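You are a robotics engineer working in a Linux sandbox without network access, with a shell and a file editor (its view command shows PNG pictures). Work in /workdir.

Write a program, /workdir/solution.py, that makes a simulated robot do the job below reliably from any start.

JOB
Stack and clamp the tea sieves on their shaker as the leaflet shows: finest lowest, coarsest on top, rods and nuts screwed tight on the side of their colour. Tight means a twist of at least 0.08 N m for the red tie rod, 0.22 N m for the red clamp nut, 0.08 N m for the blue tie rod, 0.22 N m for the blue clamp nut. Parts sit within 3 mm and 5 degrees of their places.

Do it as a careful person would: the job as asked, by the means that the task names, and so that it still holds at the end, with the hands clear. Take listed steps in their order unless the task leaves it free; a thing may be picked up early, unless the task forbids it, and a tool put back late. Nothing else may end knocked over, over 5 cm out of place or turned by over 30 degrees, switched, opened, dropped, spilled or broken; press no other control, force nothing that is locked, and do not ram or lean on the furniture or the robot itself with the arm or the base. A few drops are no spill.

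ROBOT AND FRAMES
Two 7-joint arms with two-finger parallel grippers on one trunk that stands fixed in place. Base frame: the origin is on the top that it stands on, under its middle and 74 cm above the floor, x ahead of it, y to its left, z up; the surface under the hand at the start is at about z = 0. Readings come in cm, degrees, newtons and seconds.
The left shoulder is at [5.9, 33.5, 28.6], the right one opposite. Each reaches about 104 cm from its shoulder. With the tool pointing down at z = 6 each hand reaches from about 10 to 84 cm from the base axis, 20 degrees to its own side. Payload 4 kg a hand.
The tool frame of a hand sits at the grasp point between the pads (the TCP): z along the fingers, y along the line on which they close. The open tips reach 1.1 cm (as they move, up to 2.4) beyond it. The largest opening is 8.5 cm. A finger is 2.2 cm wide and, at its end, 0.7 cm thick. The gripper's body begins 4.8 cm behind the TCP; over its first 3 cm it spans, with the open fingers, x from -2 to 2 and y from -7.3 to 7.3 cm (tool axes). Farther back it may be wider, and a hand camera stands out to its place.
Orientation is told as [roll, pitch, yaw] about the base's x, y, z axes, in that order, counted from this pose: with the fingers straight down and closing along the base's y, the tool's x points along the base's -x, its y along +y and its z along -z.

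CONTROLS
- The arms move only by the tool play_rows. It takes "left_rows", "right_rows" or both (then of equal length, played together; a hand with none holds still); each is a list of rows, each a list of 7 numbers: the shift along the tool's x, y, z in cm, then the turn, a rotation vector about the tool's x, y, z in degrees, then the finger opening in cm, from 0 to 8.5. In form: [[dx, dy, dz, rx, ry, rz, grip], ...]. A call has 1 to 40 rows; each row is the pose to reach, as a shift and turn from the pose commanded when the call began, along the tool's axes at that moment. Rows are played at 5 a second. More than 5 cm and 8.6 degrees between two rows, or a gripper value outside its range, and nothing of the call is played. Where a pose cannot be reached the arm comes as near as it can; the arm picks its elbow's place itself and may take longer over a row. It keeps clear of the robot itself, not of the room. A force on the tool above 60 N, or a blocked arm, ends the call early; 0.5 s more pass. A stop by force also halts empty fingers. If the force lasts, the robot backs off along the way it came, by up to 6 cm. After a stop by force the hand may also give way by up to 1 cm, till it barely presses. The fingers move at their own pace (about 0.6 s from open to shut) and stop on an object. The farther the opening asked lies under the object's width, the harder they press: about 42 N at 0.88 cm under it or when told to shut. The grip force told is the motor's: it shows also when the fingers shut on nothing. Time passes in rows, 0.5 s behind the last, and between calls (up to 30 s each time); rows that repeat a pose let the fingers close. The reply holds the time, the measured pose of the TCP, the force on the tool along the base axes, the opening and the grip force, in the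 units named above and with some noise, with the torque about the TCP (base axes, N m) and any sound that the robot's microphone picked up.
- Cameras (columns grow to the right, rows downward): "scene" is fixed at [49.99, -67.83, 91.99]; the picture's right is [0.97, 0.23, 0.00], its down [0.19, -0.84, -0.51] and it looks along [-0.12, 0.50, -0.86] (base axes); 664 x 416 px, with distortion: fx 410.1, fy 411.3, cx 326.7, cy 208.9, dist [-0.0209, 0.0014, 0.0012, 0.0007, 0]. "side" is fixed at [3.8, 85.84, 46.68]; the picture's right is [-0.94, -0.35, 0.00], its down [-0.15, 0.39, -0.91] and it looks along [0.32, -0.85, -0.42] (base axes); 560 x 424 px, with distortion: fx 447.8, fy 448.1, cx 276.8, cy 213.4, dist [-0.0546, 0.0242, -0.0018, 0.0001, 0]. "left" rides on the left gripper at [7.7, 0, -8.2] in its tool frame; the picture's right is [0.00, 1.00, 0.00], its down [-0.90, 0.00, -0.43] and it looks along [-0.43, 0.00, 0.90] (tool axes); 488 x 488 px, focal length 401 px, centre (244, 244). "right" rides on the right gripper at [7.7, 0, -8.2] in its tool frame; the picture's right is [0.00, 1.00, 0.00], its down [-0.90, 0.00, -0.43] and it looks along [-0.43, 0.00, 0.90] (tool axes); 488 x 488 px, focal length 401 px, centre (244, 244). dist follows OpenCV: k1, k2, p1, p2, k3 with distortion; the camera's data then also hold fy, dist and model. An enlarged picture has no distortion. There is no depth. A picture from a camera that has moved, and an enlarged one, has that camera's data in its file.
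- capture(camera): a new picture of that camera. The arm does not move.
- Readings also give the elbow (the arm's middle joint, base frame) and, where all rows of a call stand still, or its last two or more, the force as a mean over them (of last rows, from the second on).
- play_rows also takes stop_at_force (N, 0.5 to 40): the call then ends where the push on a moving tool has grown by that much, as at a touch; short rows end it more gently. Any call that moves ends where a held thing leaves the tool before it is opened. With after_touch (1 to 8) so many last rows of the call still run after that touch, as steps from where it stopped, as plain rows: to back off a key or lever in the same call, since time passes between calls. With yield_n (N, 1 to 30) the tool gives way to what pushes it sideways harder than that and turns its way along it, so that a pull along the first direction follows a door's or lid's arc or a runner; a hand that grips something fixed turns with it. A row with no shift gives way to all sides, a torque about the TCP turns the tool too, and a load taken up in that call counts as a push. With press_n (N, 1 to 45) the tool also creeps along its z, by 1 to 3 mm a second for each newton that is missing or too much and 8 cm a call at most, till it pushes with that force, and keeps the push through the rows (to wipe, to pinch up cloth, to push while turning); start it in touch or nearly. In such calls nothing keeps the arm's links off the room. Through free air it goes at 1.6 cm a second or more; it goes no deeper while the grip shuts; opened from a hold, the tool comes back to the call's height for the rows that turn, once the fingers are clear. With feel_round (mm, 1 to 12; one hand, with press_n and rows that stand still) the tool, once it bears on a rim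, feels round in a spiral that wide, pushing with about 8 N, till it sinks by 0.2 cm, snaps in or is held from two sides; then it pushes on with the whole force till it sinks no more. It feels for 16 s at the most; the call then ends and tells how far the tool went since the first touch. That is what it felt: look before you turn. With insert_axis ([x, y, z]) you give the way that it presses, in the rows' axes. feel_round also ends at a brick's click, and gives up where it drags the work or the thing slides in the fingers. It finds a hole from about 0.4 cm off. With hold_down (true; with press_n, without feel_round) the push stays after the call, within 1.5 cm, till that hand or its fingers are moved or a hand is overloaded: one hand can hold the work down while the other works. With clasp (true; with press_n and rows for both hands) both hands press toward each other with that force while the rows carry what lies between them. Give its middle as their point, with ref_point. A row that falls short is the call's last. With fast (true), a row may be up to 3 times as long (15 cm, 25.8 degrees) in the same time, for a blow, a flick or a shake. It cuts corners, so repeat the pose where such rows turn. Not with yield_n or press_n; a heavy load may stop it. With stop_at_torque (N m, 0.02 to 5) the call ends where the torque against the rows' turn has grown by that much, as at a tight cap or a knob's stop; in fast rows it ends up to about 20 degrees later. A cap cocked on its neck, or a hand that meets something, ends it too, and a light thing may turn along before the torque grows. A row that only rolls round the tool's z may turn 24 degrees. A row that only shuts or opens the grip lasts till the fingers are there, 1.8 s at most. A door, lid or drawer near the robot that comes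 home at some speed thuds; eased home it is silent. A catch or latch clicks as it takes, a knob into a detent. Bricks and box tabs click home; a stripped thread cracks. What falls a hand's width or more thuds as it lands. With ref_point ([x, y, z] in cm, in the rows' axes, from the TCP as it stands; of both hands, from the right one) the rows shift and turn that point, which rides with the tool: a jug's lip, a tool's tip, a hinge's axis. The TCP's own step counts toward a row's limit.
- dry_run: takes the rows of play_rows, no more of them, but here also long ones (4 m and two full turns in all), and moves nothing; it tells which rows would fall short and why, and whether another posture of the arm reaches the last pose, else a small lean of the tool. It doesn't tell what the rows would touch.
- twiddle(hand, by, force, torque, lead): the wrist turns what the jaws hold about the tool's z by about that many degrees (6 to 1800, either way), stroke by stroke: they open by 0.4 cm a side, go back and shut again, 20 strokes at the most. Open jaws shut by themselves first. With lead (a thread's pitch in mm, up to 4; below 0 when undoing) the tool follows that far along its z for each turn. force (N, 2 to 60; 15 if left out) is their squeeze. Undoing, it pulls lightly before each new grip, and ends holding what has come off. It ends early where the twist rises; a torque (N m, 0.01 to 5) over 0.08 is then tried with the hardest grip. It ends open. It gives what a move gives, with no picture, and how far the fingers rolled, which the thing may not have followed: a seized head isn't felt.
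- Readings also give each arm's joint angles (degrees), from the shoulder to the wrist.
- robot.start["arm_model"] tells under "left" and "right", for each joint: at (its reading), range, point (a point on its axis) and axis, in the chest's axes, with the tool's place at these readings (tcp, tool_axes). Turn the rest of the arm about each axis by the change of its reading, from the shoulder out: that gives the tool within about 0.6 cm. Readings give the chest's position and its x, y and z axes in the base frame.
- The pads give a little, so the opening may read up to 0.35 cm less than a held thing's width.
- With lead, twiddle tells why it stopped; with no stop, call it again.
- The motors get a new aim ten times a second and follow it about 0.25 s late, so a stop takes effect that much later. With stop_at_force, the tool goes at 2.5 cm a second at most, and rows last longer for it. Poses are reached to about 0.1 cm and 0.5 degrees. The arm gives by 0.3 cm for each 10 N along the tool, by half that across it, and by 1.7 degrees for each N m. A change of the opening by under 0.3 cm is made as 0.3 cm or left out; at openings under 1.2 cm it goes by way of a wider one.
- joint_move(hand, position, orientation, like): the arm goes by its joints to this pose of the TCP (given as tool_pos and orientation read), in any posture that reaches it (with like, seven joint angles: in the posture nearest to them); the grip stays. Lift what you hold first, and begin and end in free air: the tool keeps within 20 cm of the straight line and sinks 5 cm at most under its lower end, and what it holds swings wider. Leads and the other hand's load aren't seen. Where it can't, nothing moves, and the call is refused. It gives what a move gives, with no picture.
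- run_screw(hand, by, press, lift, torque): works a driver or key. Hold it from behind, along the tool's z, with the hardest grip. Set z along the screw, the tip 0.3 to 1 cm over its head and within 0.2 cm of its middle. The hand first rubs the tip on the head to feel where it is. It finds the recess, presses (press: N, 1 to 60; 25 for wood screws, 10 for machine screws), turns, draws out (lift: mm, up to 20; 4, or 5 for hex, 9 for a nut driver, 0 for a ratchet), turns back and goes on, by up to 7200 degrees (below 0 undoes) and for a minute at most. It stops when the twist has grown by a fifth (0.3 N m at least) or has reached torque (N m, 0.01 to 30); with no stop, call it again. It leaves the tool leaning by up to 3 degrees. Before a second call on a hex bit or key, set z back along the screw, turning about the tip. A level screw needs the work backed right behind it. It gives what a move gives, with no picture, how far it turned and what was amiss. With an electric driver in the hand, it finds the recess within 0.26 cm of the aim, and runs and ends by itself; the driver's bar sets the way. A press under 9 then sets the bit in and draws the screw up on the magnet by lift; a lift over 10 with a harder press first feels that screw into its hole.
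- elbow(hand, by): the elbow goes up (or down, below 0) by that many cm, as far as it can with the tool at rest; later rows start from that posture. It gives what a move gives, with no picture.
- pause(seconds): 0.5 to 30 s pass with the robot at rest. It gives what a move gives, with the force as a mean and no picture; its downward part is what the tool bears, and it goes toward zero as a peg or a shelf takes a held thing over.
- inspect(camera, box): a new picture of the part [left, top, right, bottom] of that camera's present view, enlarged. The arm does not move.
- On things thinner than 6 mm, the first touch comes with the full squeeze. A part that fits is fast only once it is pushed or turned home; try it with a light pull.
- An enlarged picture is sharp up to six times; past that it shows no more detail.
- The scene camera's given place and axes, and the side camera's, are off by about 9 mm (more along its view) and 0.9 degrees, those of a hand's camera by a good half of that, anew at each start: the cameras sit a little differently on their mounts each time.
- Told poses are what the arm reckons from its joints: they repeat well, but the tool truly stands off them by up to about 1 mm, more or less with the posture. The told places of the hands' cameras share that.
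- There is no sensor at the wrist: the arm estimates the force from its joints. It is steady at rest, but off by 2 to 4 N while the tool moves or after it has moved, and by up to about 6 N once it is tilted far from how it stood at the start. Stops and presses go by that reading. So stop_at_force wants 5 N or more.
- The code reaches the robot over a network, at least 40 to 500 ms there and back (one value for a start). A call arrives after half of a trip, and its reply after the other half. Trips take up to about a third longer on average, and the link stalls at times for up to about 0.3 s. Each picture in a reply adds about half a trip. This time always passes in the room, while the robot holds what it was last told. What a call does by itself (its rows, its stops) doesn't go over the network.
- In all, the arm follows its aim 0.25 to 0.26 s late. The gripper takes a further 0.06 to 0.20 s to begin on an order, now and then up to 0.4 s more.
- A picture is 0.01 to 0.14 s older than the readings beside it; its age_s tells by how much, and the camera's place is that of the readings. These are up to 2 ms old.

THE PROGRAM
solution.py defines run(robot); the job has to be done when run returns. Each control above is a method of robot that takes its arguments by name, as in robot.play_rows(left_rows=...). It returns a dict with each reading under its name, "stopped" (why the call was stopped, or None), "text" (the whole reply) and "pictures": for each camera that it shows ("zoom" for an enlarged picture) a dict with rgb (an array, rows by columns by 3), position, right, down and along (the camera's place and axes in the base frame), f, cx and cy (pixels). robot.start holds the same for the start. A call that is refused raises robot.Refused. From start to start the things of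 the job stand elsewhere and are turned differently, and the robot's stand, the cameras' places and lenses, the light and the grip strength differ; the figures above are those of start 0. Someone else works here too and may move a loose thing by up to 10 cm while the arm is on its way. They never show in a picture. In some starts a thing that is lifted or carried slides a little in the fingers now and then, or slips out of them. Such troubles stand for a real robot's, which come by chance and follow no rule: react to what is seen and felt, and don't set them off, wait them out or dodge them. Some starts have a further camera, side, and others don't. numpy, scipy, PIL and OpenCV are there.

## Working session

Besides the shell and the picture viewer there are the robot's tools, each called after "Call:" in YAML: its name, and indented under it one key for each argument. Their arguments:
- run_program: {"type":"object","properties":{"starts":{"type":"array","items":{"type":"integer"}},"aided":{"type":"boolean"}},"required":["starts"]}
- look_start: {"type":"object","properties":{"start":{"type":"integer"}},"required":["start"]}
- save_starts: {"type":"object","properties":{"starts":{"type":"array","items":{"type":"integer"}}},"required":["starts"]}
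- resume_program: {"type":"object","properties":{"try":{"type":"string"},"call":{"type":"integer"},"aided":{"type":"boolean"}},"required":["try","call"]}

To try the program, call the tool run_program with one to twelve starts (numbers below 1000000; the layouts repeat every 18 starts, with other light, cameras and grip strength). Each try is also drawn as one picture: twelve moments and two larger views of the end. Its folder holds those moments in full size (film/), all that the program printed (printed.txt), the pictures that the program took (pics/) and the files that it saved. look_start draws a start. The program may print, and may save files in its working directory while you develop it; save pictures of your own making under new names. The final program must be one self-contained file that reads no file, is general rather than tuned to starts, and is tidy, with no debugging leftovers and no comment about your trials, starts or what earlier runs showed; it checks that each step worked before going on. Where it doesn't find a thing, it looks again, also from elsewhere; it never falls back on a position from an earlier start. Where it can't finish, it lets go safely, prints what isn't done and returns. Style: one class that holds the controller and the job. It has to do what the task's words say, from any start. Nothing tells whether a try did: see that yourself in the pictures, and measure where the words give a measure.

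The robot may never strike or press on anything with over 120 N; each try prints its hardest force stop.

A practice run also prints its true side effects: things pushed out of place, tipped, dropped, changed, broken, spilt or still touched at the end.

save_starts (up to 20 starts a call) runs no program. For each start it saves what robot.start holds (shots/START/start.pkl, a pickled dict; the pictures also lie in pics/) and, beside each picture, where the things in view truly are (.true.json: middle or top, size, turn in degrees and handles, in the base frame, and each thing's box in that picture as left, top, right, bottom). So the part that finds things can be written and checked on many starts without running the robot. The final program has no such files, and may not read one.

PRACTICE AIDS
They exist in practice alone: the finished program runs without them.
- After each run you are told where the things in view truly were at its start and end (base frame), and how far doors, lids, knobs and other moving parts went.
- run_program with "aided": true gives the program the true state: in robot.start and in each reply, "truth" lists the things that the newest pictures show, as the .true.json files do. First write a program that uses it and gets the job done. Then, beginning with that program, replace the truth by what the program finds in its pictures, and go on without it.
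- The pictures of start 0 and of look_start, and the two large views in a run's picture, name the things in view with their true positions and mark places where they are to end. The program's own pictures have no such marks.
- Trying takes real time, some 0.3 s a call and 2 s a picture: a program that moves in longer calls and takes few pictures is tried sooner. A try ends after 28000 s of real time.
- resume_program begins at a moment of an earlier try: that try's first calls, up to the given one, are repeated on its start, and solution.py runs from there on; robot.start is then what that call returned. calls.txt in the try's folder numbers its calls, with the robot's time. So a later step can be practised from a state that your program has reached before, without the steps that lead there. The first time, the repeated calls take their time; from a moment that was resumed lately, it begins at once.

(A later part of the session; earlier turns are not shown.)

Call:
run_program:
  starts: [144,145,146,147,148,149,150,151,152,153,154,155]

```text
start 144: the program ran to its end; ended at 2280 s after 779 calls; force stops 0; side effects: none; picture: runs/030_start144/film.png
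truly, at the start (base frame, cm): steel receiver pan middle [49.3, 12.1, 1.3], turned 22.0 degrees; purple test sieve middle [30.6, 16.5, 1.3], turned -61.0 degrees; blue test sieve middle [12.6, -16.7, 1.3], turned -77.0 degrees; green test sieve middle [46.9, 39.2, 1.3], turned 13.0 degrees; yellow test sieve middle [12.1, 15.2, 1.3], turned 90.0 degrees; orange test sieve middle [14.6, -0.4, 1.3], turned 48.0 degrees; red test sieve middle [23.3, 37.4, 1.3], turned 124.0 degrees; sieve lid middle [54.3, 25.0, 1.4], turned -168.0 degrees; clamp bar middle [54.0, -35.0, 0.6], turned 11.0 degrees; rubber buffer middle [21.4, -8.8, 0.6], turned 109.0 degrees; brass washer middle [27.2, -23.9, 2.0], turned -97.0 degrees; rubber buffer middle [45.6, -52.6, 0.6], turned 87.0 degrees; brass washer middle [26.5, -29.8, 2.0], turned -97.0 degrees; red tie rod middle [32.8, -36.6, 10.1], turned -97.0 degrees; blue tie rod middle [32.1, -42.6, 10.1], turned -97.0 degrees; red clamp nut middle [49.3, -19.5, 0.8], turned 146.0 degrees
truly, at the end (base frame, cm): steel receiver pan middle [34.5, -5.1, 6.2], turned -73.0 degrees; purple test sieve middle [34.5, -5.0, 8.1], turned -58.0 degrees; blue test sieve middle [34.5, -5.1, 10.0], turned -29.0 degrees; green test sieve middle [34.5, -5.0, 11.9], turned -29.0 degrees; yellow test sieve middle [34.5, -5.0, 13.8], turned 43.0 degrees; orange test sieve middle [34.5, -5.0, 15.7], turned 60.0 degrees; red test sieve middle [34.5, -5.1, 17.6], turned 76.0 degrees; sieve lid middle [34.5, -5.1, 19.6], turned 168.0 degrees; clamp bar middle [34.5, -5.1, 19.8], turned 89.0 degrees; rubber buffer middle [34.4, 2.0, 21.0], turned 98.0 degrees; brass washer middle [34.4, 2.0, 21.8], turned -79.0 degrees; rubber buffer middle [34.4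, -12.1, 21.0], turned 168.0 degrees; brass washer middle [34.4, -12.0, 21.8], turned -78.0 degrees; red tie rod middle [34.5, 2.0, 14.2], turned 2.0 degrees; blue tie rod middle [34.5, -12.0, 14.2], turned -48.0 degrees; red clamp nut middle [34.5, 2.0, 22.8], turned -19.0 degrees
The sieves are stacked and clamped.

start 145: the program ran to its end; ended at 2267 s after 786 calls; force stops 0; side effects: none; picture: runs/030_start145/film.png
truly, at the start (base frame, cm): steel receiver pan middle [49.0, 28.8, 1.3], turned -122.0 degrees; purple test sieve middle [30.5, 32.9, 1.3], turned -14.0 degrees; blue test sieve middle [14.9, 13.8, 1.3], turned -16.0 degrees; green test sieve middle [41.7, 62.9, 1.3], turned 127.0 degrees; yellow test sieve middle [22.2, 46.6, 1.3], turned 18.0 degrees; orange test sieve middle [49.0, 7.5, 1.3], turned 139.0 degrees; red test sieve middle [9.0, 62.0, 1.3], turned -150.0 degrees; sieve lid middle [47.0, 49.8, 1.4], turned -142.0 degrees; clamp bar middle [47.5, -14.2, 0.6], turned 66.0 degrees; rubber buffer middle [35.5, -29.0, 0.6], turned 74.0 degrees; brass washer middle [25.2, -5.6, 2.0], turned -88.0 degrees; rubber buffer middle [15.2, -8.0, 0.6], turned 4.0 degrees; brass washer middle [25.3, -11.6, 2.0], turned -88.0 degrees; red tie rod middle [32.5, -17.4, 10.1], turned -88.0 degrees; blue tie rod middle [32.7, -23.4, 10.1], turned -88.0 degrees; red clamp nut middle [35.3, -1.6, 1.4], turned -23.0 degrees
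truly, at the end (base frame, cm): steel receiver pan middle [34.5, 15.0, 6.2], turned -20.0 degrees; purple test sieve middle [34.4, 15.0, 8.1], turned -74.0 degrees; blue test sieve middle [34.5, 15.0, 10.0], turned -65.0 degrees; green test sieve middle [34.5, 15.0, 11.9], turned 58.0 degrees; yellow test sieve middle [34.4, 15.0, 13.8], turned -50.0 degrees; orange test sieve middle [34.4, 15.1, 15.7], turned -111.0 degrees; red test sieve middle [34.5, 15.1, 17.6], turned 96.0 degrees; sieve lid middle [34.4, 15.0, 19.6], turned 167.0 degrees; clamp bar middle [34.5, 15.1, 19.8], turned -90.0 degrees; rubber buffer middle [34.5, 8.0, 21.0], turned -157.0 degrees; brass washer middle [34.5, 22.1, 21.8], turned -52.0 degrees; rubber buffer middle [34.5, 22.1, 21.0], turned 75.0 degrees; brass washer middle [34.4, 8.0, 21.8], turned -74.0 degrees; red tie rod middle [34.5, 22.0, 14.2], turned -82.0 degrees; blue tie rod middle [34.5, 8.0, 14.2], turned -47.0 degrees; red clamp nut middle [34.5, 22.0, 22.8], turned -101.0 degrees
The sieves are stacked and clamped.

start 146: the program ran to its end; ended at 2125 s after 785 calls; force stops 0; side effects: none; picture: runs/030_start146/film.png
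truly, at the start (base frame, cm): steel receiver pan middle [38.8, 23.0, 1.3], turned -106.0 degrees; purple test sieve middle [44.0, 46.9, 1.3], turned -100.0 degrees; blue test sieve middle [21.3, 33.8, 1.3], turned -177.0 degrees; green test sieve middle [20.4, 21.7, 1.3], turned 178.0 degrees; yellow test sieve middle [17.6, 6.0, 1.3], turned -74.0 degrees; orange test sieve middle [50.0, 13.7, 1.3], turned 15.0 degrees; red test sieve middle [35.6, 34.4, 1.3], turned -12.0 degrees; sieve lid middle [53.8, 33.5, 1.4], turned -140.0 degrees; clamp bar middle [50.7, -13.0, 0.6], turned -75.0 degrees; rubber buffer middle [8.5, -25.0, 0.6], turned -37.0 degrees; brass washer middle [28.9, -14.7, 2.0], turned -93.0 degrees; rubber buffer middle [43.1, -15.3, 0.6], turned -33.0 degrees; brass washer middle [28.5, -20.7, 2.0], turned -93.0 degrees; red tie rod middle [35.2, -27.1, 10.1], turned -93.0 degrees; blue tie rod middle [34.8, -33.1, 10.1], turned -93.0 degrees; red clamp nut middle [50.3, 4.2, 0.8], turned -127.0 degrees
truly, at the end (base frame, cm): steel receiver pan middle [34.5, 5.0, 6.2], turned -103.0 degrees; purple test sieve middle [34.5, 5.0, 8.1], turned -151.0 degrees; blue test sieve middle [34.5, 5.0, 10.0], turned 149.0 degrees; green test sieve middle [34.5, 5.0, 11.9], turned 139.0 degrees; yellow test sieve middle [34.4, 5.0, 13.8], turned -113.0 degrees; orange test sieve middle [34.4, 5.0, 15.7], turned 125.0 degrees; red test sieve middle [34.4, 5.1, 17.6], turned -45.0 degrees; sieve lid middle [34.4, 5.1, 19.6], turned -173.0 degrees; clamp bar middle [34.6, 5.0, 19.8], turned -90.0 degrees; rubber buffer middle [34.5, 12.1, 21.0], turned -153.0 degrees; brass washer middle [34.4, -2.0, 21.8], turned -95.0 degrees; rubber buffer middle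 [34.4, -2.1, 21.0], turned -17.0 degrees; brass washer middle [34.5, 12.1, 21.8], turned -70.0 degrees; red tie rod middle [34.5, 12.0, 14.2], turned -78.0 degrees; blue tie rod middle [34.5, -2.0, 14.2], turned -48.0 degrees; red clamp nut middle [34.5, 12.0, 22.8], turned -136.0 degrees
The sieves are stacked and clamped.

start 147: the program ran to its end; ended at 2221 s after 773 calls; force stops 0; side effects: none; picture: runs/030_start147/film.png
truly, at the start (base frame, cm): steel receiver pan middle [55.7, 12.7, 1.3], turned -21.0 degrees; purple test sieve middle [35.0, 26.6, 1.3], turned -21.0 degrees; blue test sieve middle [15.1, 3.9, 1.3], turned 165.0 degrees; green test sieve middle [42.4, 42.3, 1.3], turned -121.0 degrees; yellow test sieve middle [21.8, 26.8, 1.3], turned 64.0 degrees; orange test sieve middle [33.1, 12.6, 1.3], turned 77.0 degrees; red test sieve middle [24.5, 39.1, 1.3], turned -107.0 degrees; sieve lid middle [53.7, 29.2, 1.4], turned 62.0 degrees; clamp bar middle [48.8, -7.1, 0.6], turned -103.0 degrees; rubber buffer middle [22.6, -5.2, 0.6], turned 117.0 degrees; brass washer middle [28.9, -21.2, 2.0], turned -85.0 degrees; rubber buffer middle [13.0, -7.9, 0.6], turned -150.0 degrees; brass washer middle [29.5, -27.2, 2.0], turned -85.0 degrees; red tie rod middle [37.0, -32.5, 10.1], turned -85.0 degrees; blue tie rod middle [37.6, -38.5, 10.1], turned -85.0 degrees; red clamp nut middle [19.6, -37.5, 0.8], turned 46.0 degrees
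truly, at the end (base frame, cm): steel receiver pan middle [34.4, -5.0, 6.2], turned -117.0 degrees; purple test sieve middle [34.5, -5.1, 8.1], turned -84.0 degrees; blue test sieve middle [34.4, -5.1, 10.0], turned 135.0 degrees; green test sieve middle [34.4, -5.0, 11.9], turned -172.0 degrees; yellow test sieve middle [34.4, -5.0, 13.8], turned 123.0 degrees; orange test sieve middle [34.5, -5.0, 15.7], turned 80.0 degrees; red test sieve middle [34.4, -5.0, 17.6], turned -158.0 degrees; sieve lid middle [34.5, -5.0, 19.6], turned 37.0 degrees; clamp bar middle [34.5, -5.0, 19.8], turned -90.0 degrees; rubber buffer middle [34.5, 2.1, 21.0], turned -141.0 degrees; rubber buffer middle [34.4, -12.0, 21.0], turned -130.0 degrees; red tie rod middle [34.5, 2.0, 14.2], turned 6.0 degrees; blue tie rod middle [34.5, -12.0, 14.2], turned -46.0 degrees; red clamp nut middle [34.5, 2.0, 22.8], turned 28.0 degrees; blue clamp nut middle [34.5, -12.0, 22.8], turned 137.0 degrees; peg board middle [33.2, -29.8, 1.1], turned -85.0 degrees
The sieves are stacked and clamped.

start 148: the program ran to its end; ended at 2403 s after 836 calls; force stops 0; side effects: none; picture: runs/030_start148/film.png
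truly, at the start (base frame, cm): steel receiver pan middle [56.4, 21.1, 1.3], turned -1.0 degrees; purple test sieve middle [36.0, 30.3, 1.3], turned -79.0 degrees; blue test sieve middle [15.4, 0.8, 1.3], turned -109.0 degrees; green test sieve middle [27.5, 45.3, 1.3], turned 136.0 degrees; yellow test sieve middle [21.4, 12.7, 1.3], turned 86.0 degrees; orange test sieve middle [32.1, 16.7, 1.3], turned 173.0 degrees; red test sieve middle [19.5, 31.3, 1.3], turned -103.0 degrees; sieve lid middle [54.4, 32.7, 1.4], turned -61.0 degrees; clamp bar middle [50.1, 1.3, 0.6], turned 86.0 degrees; rubber buffer middle [48.3, -43.1, 0.6], turned 112.0 degrees; brass washer middle [22.6, -25.9, 2.0], turned -92.0 degrees; rubber buffer middle [23.5, -38.6, 1.6], turned -109.0 degrees; brass washer middle [22.4, -31.9, 2.0], turned -92.0 degrees; red tie rod middle [29.3, -38.1, 10.1], turned -92.0 degrees; blue tie rod middle [29.1, -44.1, 10.1], turned -92.0 degrees; red clamp nut middle [47.4, 6.5, 1.1], turned 112.0 degrees
truly, at the end (base frame, cm): steel receiver pan middle [34.5, -5.0, 6.2], turned -24.0 degrees; purple test sieve middle [34.5, -5.0, 8.1], turned -102.0 degrees; blue test sieve middle [34.5, -5.0, 10.0], turned -121.0 degrees; green test sieve middle [34.5, -5.0, 11.9], turned 108.0 degrees; yellow test sieve middle [34.5, -5.0, 13.8], turned 47.0 degrees; orange test sieve middle [34.5, -5.0, 15.7], turned 176.0 degrees; red test sieve middle [34.5, -5.1, 17.6], turned -162.0 degrees; sieve lid middle [34.5, -5.0, 19.6], turned -94.0 degrees; clamp bar middle [34.5, -5.0, 19.8], turned 91.0 degrees; rubber buffer middle [34.4, -12.0, 21.0], turned 176.0 degrees; brass washer middle [34.5, -12.0, 21.8], turned 161.0 degrees; rubber buffer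 middle [34.5, 2.1, 21.0], turned -46.0 degrees; red tie rod middle [34.5, 2.0, 14.2], turned 7.0 degrees; blue tie rod middle [34.5, -12.0, 14.2], turned -35.0 degrees; red clamp nut middle [34.5, 2.0, 22.8], turned 15.0 degrees; blue clamp nut middle [34.5, -12.0, 22.8], turned -138.0 degrees
The sieves are stacked and clamped.

start 149: the program ran to its end; ended at 2200 s after 780 calls; force stops 0; side effects: none; picture: runs/030_start149/film.png
truly, at the start (base frame, cm): steel receiver pan middle [42.5, 26.0, 1.3], turned -14.0 degrees; purple test sieve middle [30.8, 28.8, 1.3], turned -45.0 degrees; blue test sieve middle [32.2, 17.9, 1.3], turned -178.0 degrees; green test sieve middle [30.7, 40.7, 1.3], turned -49.0 degrees; yellow test sieve middle [18.4, 18.0, 1.3], turned -22.0 degrees; orange test sieve middle [47.6, -2.0, 1.3], turned 119.0 degrees; red test sieve middle [17.9, 44.4, 1.3], turned 132.0 degrees; sieve lid middle [49.1, 39.4, 1.4], turned 132.0 degrees; clamp bar middle [38.3, -22.6, 0.6], turned -69.0 degrees; rubber buffer middle [45.2, -37.0, 0.6], turned 106.0 degrees; brass washer middle [19.6, -21.8, 2.0], turned -87.0 degrees; rubber buffer middle [54.0, -30.0, 0.6], turned 58.0 degrees; brass washer middle [20.0, -27.8, 2.0], turned -87.0 degrees; red tie rod middle [27.3, -33.4, 10.1], turned -87.0 degrees; blue tie rod middle [27.7, -39.4, 10.1], turned -87.0 degrees; red clamp nut middle [12.2, 1.4, 0.8], turned 107.0 degrees
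truly, at the end (base frame, cm): steel receiver pan middle [29.5, 0.0, 6.2], turned -154.0 degrees; purple test sieve middle [29.5, 0.0, 8.1], turned 149.0 degrees; blue test sieve middle [29.5, 0.0, 10.0], turned 72.0 degrees; green test sieve middle [29.5, -0.1, 11.9], turned -33.0 degrees; yellow test sieve middle [29.5, 0.0, 13.8], turned -61.0 degrees; orange test sieve middle [29.4, 0.0, 15.7], turned 8.0 degrees; red test sieve middle [29.4, 0.0, 17.6], turned 123.0 degrees; sieve lid middle [29.4, 0.0, 19.6], turned 88.0 degrees; clamp bar middle [29.4, 0.1, 19.8], turned 90.0 degrees; rubber buffer middle [29.4, 7.1, 21.0], turned 165.0 degrees; brass washer middle [29.5, -7.0, 21.8], turned -104.0 degrees; rubber buffer middle [29.4, -7.0, 21.0], turned 103.0 degrees; brass washer middle [29.4, 7.1, 21.8], turned -48.0 degrees; red tie rod middle [29.5, 7.0, 14.2], turned 18.0 degrees; blue tie rod middle [29.5, -7.0, 14.2], turned -24.0 degrees; red clamp nut middle [29.5, 7.0, 22.8], turned -20.0 degrees
The sieves are stacked and clamped.

start 150: the program ran to its end; ended at 2037 s after 756 calls; force stops 0; side effects: none; picture: runs/030_start150/film.png
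truly, at the start (base frame, cm): steel receiver pan middle [16.0, -22.4, 1.3], turned -159.0 degrees; purple test sieve middle [29.5, -4.7, 1.3], turned 86.0 degrees; blue test sieve middle [49.0, -6.3, 1.3], turned -176.0 degrees; green test sieve middle [53.5, 19.5, 1.3], turned 117.0 degrees; yellow test sieve middle [33.3, 9.4, 1.3], turned 96.0 degrees; orange test sieve middle [17.0, -10.6, 1.3], turned -27.0 degrees; red test sieve middle [14.7, 18.8, 1.3], turned 53.0 degrees; sieve lid middle [57.5, 6.7, 1.4], turned 163.0 degrees; clamp bar middle [51.4, -33.2, 0.6], turned 101.0 degrees; rubber buffer middle [40.5, -44.0, 0.6], turned 58.0 degrees; brass washer middle [23.9, -43.9, 2.0], turned -87.0 degrees; rubber buffer middle [8.7, -42.9, 0.6], turned 53.0 degrees; brass washer middle [24.2, -49.9, 2.0], turned -87.0 degrees; red tie rod middle [31.6, -55.5, 10.1], turned -87.0 degrees; blue tie rod middle [31.9, -61.4, 10.1], turned -87.0 degrees; red clamp nut middle [40.7, -49.0, 0.8], turned -79.0 degrees
truly, at the end (base frame, cm): steel receiver pan middle [34.5, -25.0, 6.2], turned -171.0 degrees; purple test sieve middle [34.4, -25.0, 8.1], turned 66.0 degrees; blue test sieve middle [34.5, -25.0, 10.0], turned -179.0 degrees; green test sieve middle [34.5, -25.0, 11.9], turned 104.0 degrees; yellow test sieve middle [34.5, -25.0, 13.8], turned 74.0 degrees; orange test sieve middle [34.5, -25.1, 15.7], turned -57.0 degrees; red test sieve middle [34.4, -25.0, 17.6], turned 14.0 degrees; sieve lid middle [34.4, -24.9, 19.6], turned 69.0 degrees; clamp bar middle [34.4, -24.9, 19.8], turned -90.0 degrees; rubber buffer middle [34.4, -18.0, 21.0], turned 177.0 degrees; brass washer middle [34.4, -32.0, 21.8], turned -50.0 degrees; rubber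 buffer middle [34.4, -32.0, 21.0], turned 123.0 degrees; brass washer middle [34.4, -18.0, 21.8], turned -7.0 degrees; red tie rod middle [34.5, -18.0, 14.2], turned -13.0 degrees; blue tie rod middle [34.5, -32.0, 14.2], turned -43.0 degrees; red clamp nut middle [34.5, -18.0, 22.8], turned -157.0 degrees
The sieves are stacked and clamped.

start 151: the program ran to its end; ended at 2110 s after 773 calls; force stops 0; side effects: none; picture: runs/030_start151/film.png
truly, at the start (base frame, cm): steel receiver pan middle [50.1, 23.6, 1.3], turned 68.0 degrees; purple test sieve middle [17.1, 32.4, 1.3], turned -5.0 degrees; blue test sieve middle [18.7, 17.3, 1.3], turned 82.0 degrees; green test sieve middle [47.8, 74.5, 1.3], turned -137.0 degrees; yellow test sieve middle [22.9, 53.5, 1.3], turned -74.0 degrees; orange test sieve middle [38.1, 46.9, 1.3], turned 179.0 degrees; red test sieve middle [10.2, 66.4, 1.3], turned -73.0 degrees; sieve lid middle [56.4, 53.6, 1.4], turned -51.0 degrees; clamp bar middle [54.1, -3.4, 0.6], turned -4.0 degrees; rubber buffer middle [12.0, 8.2, 0.6], turned 160.0 degrees; brass washer middle [26.7, 6.2, 2.0], turned -88.0 degrees; rubber buffer middle [41.7, 8.2, 0.6], turned -178.0 degrees; brass washer middle [27.0, 0.2, 2.0], turned -88.0 degrees; red tie rod middle [34.2, -5.5, 10.1], turned -88.0 degrees; blue tie rod middle [34.5, -11.5, 10.1], turned -88.0 degrees; red clamp nut middle [49.5, -15.8, 0.8], turned -133.0 degrees
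truly, at the end (base frame, cm): steel receiver pan middle [34.5, 25.0, 6.2], turned 180.0 degrees; purple test sieve middle [34.5, 25.0, 8.1], turned -113.0 degrees; blue test sieve middle [34.5, 25.0, 10.0], turned 111.0 degrees; green test sieve middle [34.4, 25.0, 11.9], turned 28.0 degrees; yellow test sieve middle [34.4, 25.1, 13.8], turned -161.0 degrees; orange test sieve middle [34.4, 25.0, 15.7], turned 118.0 degrees; red test sieve middle [34.4, 25.1, 17.6], turned 173.0 degrees; sieve lid middle [34.5, 25.0, 19.6], turned 151.0 degrees; clamp bar middle [34.5, 25.0, 19.8], turned 90.0 degrees; rubber buffer middle [34.4, 18.1, 21.0], turned 129.0 degrees; brass washer middle [34.5, 32.1, 21.8], turned -36.0 degrees; rubber buffer middle [34.5, 32.1, 21.0], turned -143.0 degrees; brass washer middle [34.5, 18.0, 21.8], turned -84.0 degrees; red tie rod middle [34.5, 32.0, 14.2], turned -33.0 degrees; blue tie rod middle [34.5, 18.0, 14.2], turned -64.0 degrees; red clamp nut middle [34.5, 32.0, 22.8], turned 154.0 degrees
The sieves are stacked and clamped.

start 152: the program ran to its end; ended at 2138 s after 818 calls; force stops 0; side effects: none; picture: runs/030_start152/film.png
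truly, at the start (base frame, cm): steel receiver pan middle [44.7, 5.3, 1.3], turned -119.0 degrees; purple test sieve middle [16.9, 14.0, 1.3], turned 119.0 degrees; blue test sieve middle [12.7, -2.1, 1.3], turned -23.0 degrees; green test sieve middle [29.0, 14.5, 1.3], turned 76.0 degrees; yellow test sieve middle [32.2, -1.0, 1.3], turned 7.0 degrees; orange test sieve middle [15.1, -23.6, 1.3], turned -115.0 degrees; red test sieve middle [3.5, 19.0, 1.3], turned 75.0 degrees; sieve lid middle [44.5, 20.4, 1.4], turned 6.0 degrees; clamp bar middle [14.2, -55.8, 0.6], turned 12.0 degrees; rubber buffer middle [27.2, -64.3, 0.6], turned -62.0 degrees; brass washer middle [30.7, -36.3, 2.0], turned -85.0 degrees; rubber buffer middle [9.0, -43.3, 0.6], turned -76.0 degrees; brass washer middle [31.2, -42.3, 2.0], turned -85.0 degrees; red tie rod middle [38.7, -47.7, 10.1], turned -85.0 degrees; blue tie rod middle [39.2, -53.7, 10.1], turned -85.0 degrees; red clamp nut middle [7.3, -10.7, 0.8], turned -170.0 degrees
truly, at the end (base frame, cm): steel receiver pan middle [29.5, -20.0, 6.2], turned -125.0 degrees; purple test sieve middle [29.4, -20.1, 8.1], turned 71.0 degrees; blue test sieve middle [29.4, -20.0, 10.0], turned 1.0 degrees; green test sieve middle [29.3, -20.1, 11.9], turned 79.0 degrees; yellow test sieve middle [29.3, -20.0, 13.8], turned -14.0 degrees; orange test sieve middle [29.4, -20.1, 15.7], turned 177.0 degrees; red test sieve middle [29.4, -20.0, 17.6], turned -116.0 degrees; sieve lid middle [29.4, -20.0, 19.6], turned -9.0 degrees; clamp bar middle [29.4, -20.1, 19.8], turned 90.0 degrees; rubber buffer middle [29.5, -13.0, 21.0], turned 58.0 degrees; brass washer middle [29.4, -27.0, 21.8], turned -44.0 degrees; rubber buffer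 middle [29.5, -27.1, 21.0], turned 16.0 degrees; brass washer middle [29.5, -12.9, 21.8], turned -25.0 degrees; red tie rod middle [29.5, -13.0, 14.2], turned 5.0 degrees; blue tie rod middle [29.5, -27.0, 14.2], turned -34.0 degrees; red clamp nut middle [29.5, -13.0, 22.8], turned 104.0 degrees
Setback: the blue sieve has left the fingers
The sieves are stacked and clamped.

start 153: the program ran to its end; ended at 2158 s after 801 calls; force stops 0; side effects: none; picture: runs/030_start153/film.png
truly, at the start (base frame, cm): steel receiver pan middle [47.9, 5.5, 1.3], turned -91.0 degrees; purple test sieve middle [33.5, 8.2, 1.3], turned -38.0 degrees; blue test sieve middle [15.0, -8.2, 1.3], turned -155.0 degrees; green test sieve middle [31.2, 27.7, 1.3], turned -108.0 degrees; yellow test sieve middle [20.9, 10.9, 1.3], turned -43.0 degrees; orange test sieve middle [46.0, -34.4, 1.3], turned 57.0 degrees; red test sieve middle [8.7, 17.4, 1.3], turned -2.0 degrees; sieve lid middle [54.9, 19.6, 1.4], turned -128.0 degrees; clamp bar middle [42.3, -54.8, 0.6], turned 116.0 degrees; rubber buffer middle [54.0, -41.3, 0.6], turned 94.0 degrees; brass washer middle [23.4, -34.4, 2.0], turned -101.0 degrees; rubber buffer middle [22.6, -23.5, 0.6], turned 36.0 degrees; brass washer middle [22.2, -40.3, 2.0], turned -101.0 degrees; red tie rod middle [28.0, -47.5, 10.1], turned -101.0 degrees; blue tie rod middle [26.9, -53.4, 10.1], turned -101.0 degrees; red clamp nut middle [15.4, -17.9, 0.8], turned -49.0 degrees
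truly, at the end (base frame, cm): steel receiver pan middle [34.5, -14.9, 6.2], turned 22.0 degrees; purple test sieve middle [34.5, -14.9, 8.1], turned -176.0 degrees; blue test sieve middle [34.5, -15.0, 10.0], turned -107.0 degrees; green test sieve middle [34.5, -15.0, 11.9], turned 111.0 degrees; yellow test sieve middle [34.4, -15.0, 13.8], turned -84.0 degrees; orange test sieve middle [34.4, -15.0, 15.7], turned 150.0 degrees; red test sieve middle [34.5, -14.9, 17.6], turned -15.0 degrees; sieve lid middle [34.4, -14.9, 19.6], turned -142.0 degrees; clamp bar middle [34.4, -14.9, 19.8], turned -90.0 degrees; rubber buffer middle [34.5, -22.0, 21.0], turned -135.0 degrees; brass washer middle [34.5, -7.9, 21.8], turned -64.0 degrees; rubber buffer middle [34.5, -7.9, 21.0], turned 145.0 degrees; brass washer middle [34.4, -22.0, 21.8], turned -58.0 degrees; red tie rod middle [34.5, -8.0, 14.2], turned 7.0 degrees; blue tie rod middle [34.5, -22.0, 14.2], turned -27.0 degrees; red clamp nut middle [34.5, -8.0, 22.8], turned -148.0 degrees
Setback: the green sieve has left the fingers
Setback: the orange sieve has left the fingers
The sieves are stacked and clamped.

start 154: the program ran to its end; ended at 2329 s after 765 calls; force stops 0; side effects: none; picture: runs/030_start154/film.png
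truly, at the start (base frame, cm): steel receiver pan middle [39.5, 32.0, 1.3], turned -79.0 degrees; purple test sieve middle [36.7, 46.0, 1.3], turned -81.0 degrees; blue test sieve middle [18.5, 31.0, 1.3], turned 5.0 degrees; green test sieve middle [40.6, 59.3, 1.3], turned -55.0 degrees; yellow test sieve middle [23.8, 44.4, 1.3], turned -50.0 degrees; orange test sieve middle [14.3, 19.4, 1.3], turned -27.0 degrees; red test sieve middle [13.3, 56.6, 1.3], turned 165.0 degrees; sieve lid middle [56.7, 48.3, 1.4], turned 8.0 degrees; clamp bar middle [20.4, -28.5, 0.6], turned -177.0 degrees; rubber buffer middle [26.3, -2.4, 1.6], turned 34.0 degrees; brass washer middle [17.2, -2.0, 2.0], turned -85.0 degrees; rubber buffer middle [46.8, -0.6, 0.6], turned -156.0 degrees; brass washer middle [17.7, -8.0, 2.0], turned -85.0 degrees; red tie rod middle [25.3, -13.4, 10.1], turned -85.0 degrees; blue tie rod middle [25.8, -19.3, 10.1], turned -85.0 degrees; red clamp nut middle [13.6, 9.9, 0.8], turned -66.0 degrees
truly, at the end (base frame, cm): steel receiver pan middle [34.5, 15.0, 6.2], turned -157.0 degrees; purple test sieve middle [34.5, 15.0, 8.1], turned -139.0 degrees; blue test sieve middle [34.5, 15.1, 10.0], turned -24.0 degrees; green test sieve middle [34.5, 15.1, 11.9], turned -123.0 degrees; yellow test sieve middle [34.5, 15.0, 13.8], turned -53.0 degrees; orange test sieve middle [34.4, 15.0, 15.7], turned -58.0 degrees; red test sieve middle [34.5, 15.0, 17.6], turned 61.0 degrees; sieve lid middle [34.5, 15.0, 19.6], turned -78.0 degrees; clamp bar middle [34.4, 14.9, 19.8], turned 90.0 degrees; rubber buffer middle [34.5, 7.9, 21.0], turned 0.0 degrees; brass washer middle [34.4, 22.0, 21.8], turned -15.0 degrees; rubber buffer middle [34.5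, 22.0, 21.0], turned -66.0 degrees; brass washer middle [34.5, 8.0, 21.8], turned -58.0 degrees; red tie rod middle [34.5, 22.0, 14.2], turned -28.0 degrees; blue tie rod middle [34.5, 8.0, 14.2], turned -60.0 degrees; red clamp nut middle [34.5, 22.0, 22.8], turned 159.0 degrees
Setback: the purple sieve has left the fingers
The sieves are stacked and clamped.

start 155: the program ran to its end; ended at 2095 s after 763 calls; force stops 0; side effects: none; picture: runs/030_start155/film.png
truly, at the start (base frame, cm): steel receiver pan middle [49.1, 3.9, 1.3], turned -89.0 degrees; purple test sieve middle [33.0, 13.9, 1.3], turned -51.0 degrees; blue test sieve middle [50.7, -9.1, 1.3], turned -107.0 degrees; green test sieve middle [43.8, 33.3, 1.3], turned -70.0 degrees; yellow test sieve middle [14.2, 3.5, 1.3], turned -72.0 degrees; orange test sieve middle [35.8, 3.0, 1.3], turned -45.0 degrees; red test sieve middle [7.9, 19.7, 1.3], turned -1.0 degrees; sieve lid middle [50.7, 18.5, 1.4], turned 52.0 degrees; clamp bar middle [44.5, -44.4, 0.6], turned -90.0 degrees; rubber buffer middle [11.2, -19.5, 0.6], turned -48.0 degrees; brass washer middle [30.0, -38.2, 2.0], turned -100.0 degrees; rubber buffer middle [17.8, -34.4, 0.6], turned -54.0 degrees; brass washer middle [29.0, -44.1, 2.0], turned -100.0 degrees; red tie rod middle [34.8, -51.2, 10.1], turned -100.0 degrees; blue tie rod middle [33.8, -57.1, 10.1], turned -100.0 degrees; red clamp nut middle [51.3, -48.1, 0.8], turned 86.0 degrees
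truly, at the end (base frame, cm): steel receiver pan middle [34.5, -15.0, 6.2], turned 12.0 degrees; purple test sieve middle [34.5, -15.0, 8.1], turned -48.0 degrees; blue test sieve middle [34.4, -15.0, 10.0], turned 142.0 degrees; green test sieve middle [34.4, -15.0, 11.9], turned -103.0 degrees; yellow test sieve middle [34.4, -15.1, 13.8], turned -92.0 degrees; orange test sieve middle [34.5, -15.1, 15.7], turned -33.0 degrees; red test sieve middle [34.5, -15.1, 17.6], turned 66.0 degrees; sieve lid middle [34.4, -15.1, 19.6], turned 37.0 degrees; clamp bar middle [34.5, -15.0, 19.8], turned 90.0 degrees; rubber buffer middle [34.5, -7.9, 21.0], turned -61.0 degrees; brass washer middle [34.5, -7.9, 21.8], turned -61.0 degrees; rubber buffer middle [34.5, -22.0, 21.0], turned -24.0 degrees; brass washer middle [34.5, -22.0, 21.8], turned -59.0 degrees; red tie rod middle [34.5, -8.0, 14.2], turned -1.0 degrees; blue tie rod middle [34.5, -22.0, 14.2], turned -40.0 degrees; red clamp nut middle [34.5, -8.0, 22.8], turned 6.0 degrees
Setback: the red sieve has left the fingers
The sieves are stacked and clamped.
```

```bash
cd /workdir && cmp solution.py runs/030_start155/solution.py && echo same-file && grep -c "left the fingers" runs/030_start*/printed.txt | tr '\n' ' ' && python3 - <<'EOF'
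import glob, json, os, numpy as np, cv2
num=lambda f:int(os.path.basename(f).split('_')[0])
def tile(f,t):
    im=cv2.resize(cv2.imread(f),(160,160),interpolation=cv2.INTER_AREA); cv2.putText(im,t,(4,16),0,0.5,(0,255,255),2); return im
tiles=[]
for s in range(144,156):
    tiles+=[tile(f,str(s)) for f in sorted(glob.glob(f'runs/030_start{s}/pics/*_zoom.png'),key=num)[-2:]]
for s in (147,148):
    near=[]
    for f in sorted(glob.glob(f'runs/030_start{s}/pics/*_zoom.png'),key=num):
        p=np.array(json.load(open(f[:-3]+'json'))['position'])
        if min(np.hypot(p[0]-34.5,p[1]-y) for y in (2,-12))<1: near.append(f)
    tiles+=[tile(f,f'{s} #{num(f)}') for f in near[-4:]]
cv2.imwrite('dev/nuts030.png',np.vstack([np.hstack(tiles[i:i+8]) for i in range(0,32,8)]))
EOF
```

```text
same-file
runs/030_start144/printed.txt:0 runs/030_start145/printed.txt:0 runs/030_start146/printed.txt:0 runs/030_start147/printed.txt:0 runs/030_start148/printed.txt:0 runs/030_start149/printed.txt:0 runs/030_start150/printed.txt:0 runs/030_start151/printed.txt:0 runs/030_start152/printed.txt:1 runs/030_start153/printed.txt:2 runs/030_start154/printed.txt:1 runs/030_start155/printed.txt:1 
```

View /workdir/dev/nuts030.png

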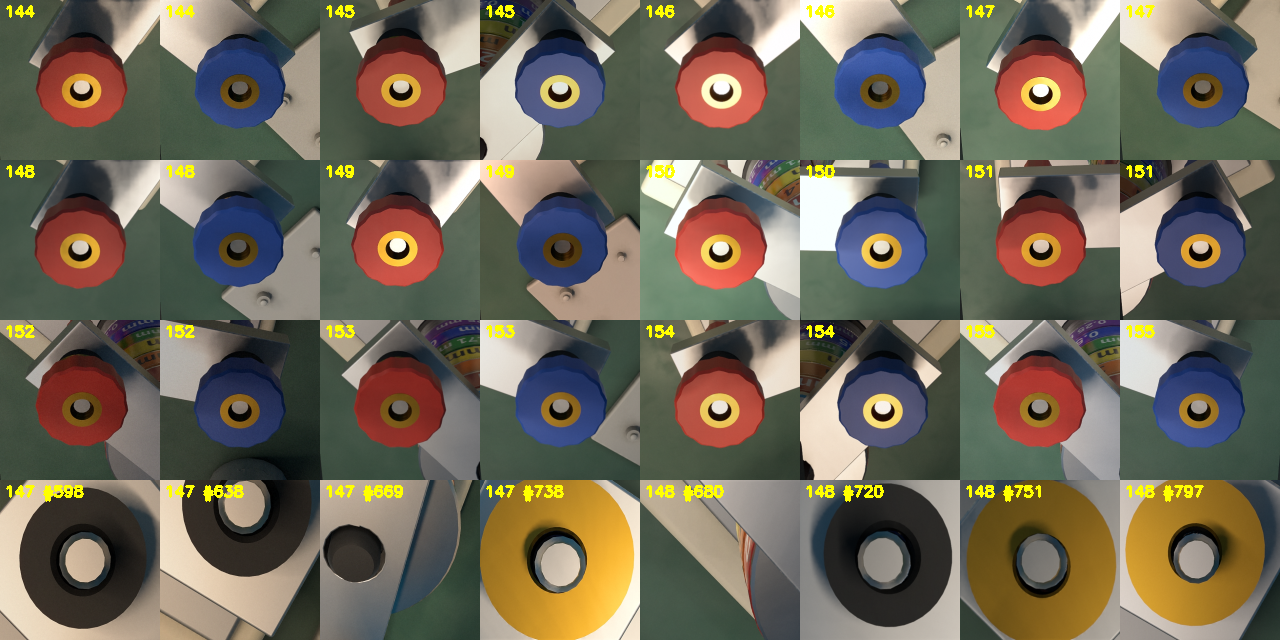

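```bash
cd /workdir && python3 - <<'EOF'
import glob, json, os, numpy as np, cv2
num=lambda f:int(os.path.basename(f).split('_')[0])
t=[]
for f in sorted(glob.glob('runs/030_start147/pics/*_zoom.png'),key=num):
    if 598<num(f)<622:
        d=json.load(open(f[:-3]+'json')); p,a=np.array(d['position']),np.array(d['along'])
        print(num(f),np.round(p,1))
        im=cv2.resize(cv2.imread(f),(260,260),interpolation=cv2.INTER_AREA); cv2.putText(im,str(num(f)),(4,16),0,0.5,(0,255,255),2); t.append(im)
cv2.imwrite('dev/w147.png',np.hstack(t))
EOF
```

```text
601 [40.   7.4 35.6]
605 [40.   7.4 35. ]
620 [39.9  7.4 36.2]
```

View /workdir/dev/w147.png

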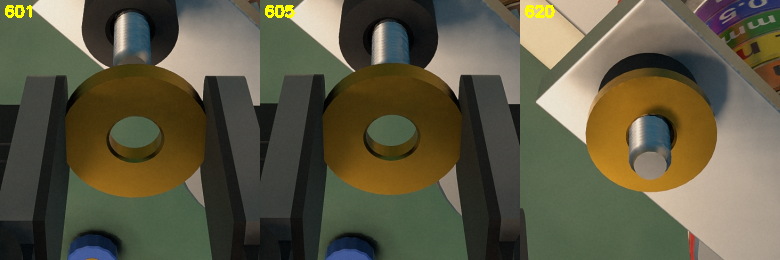

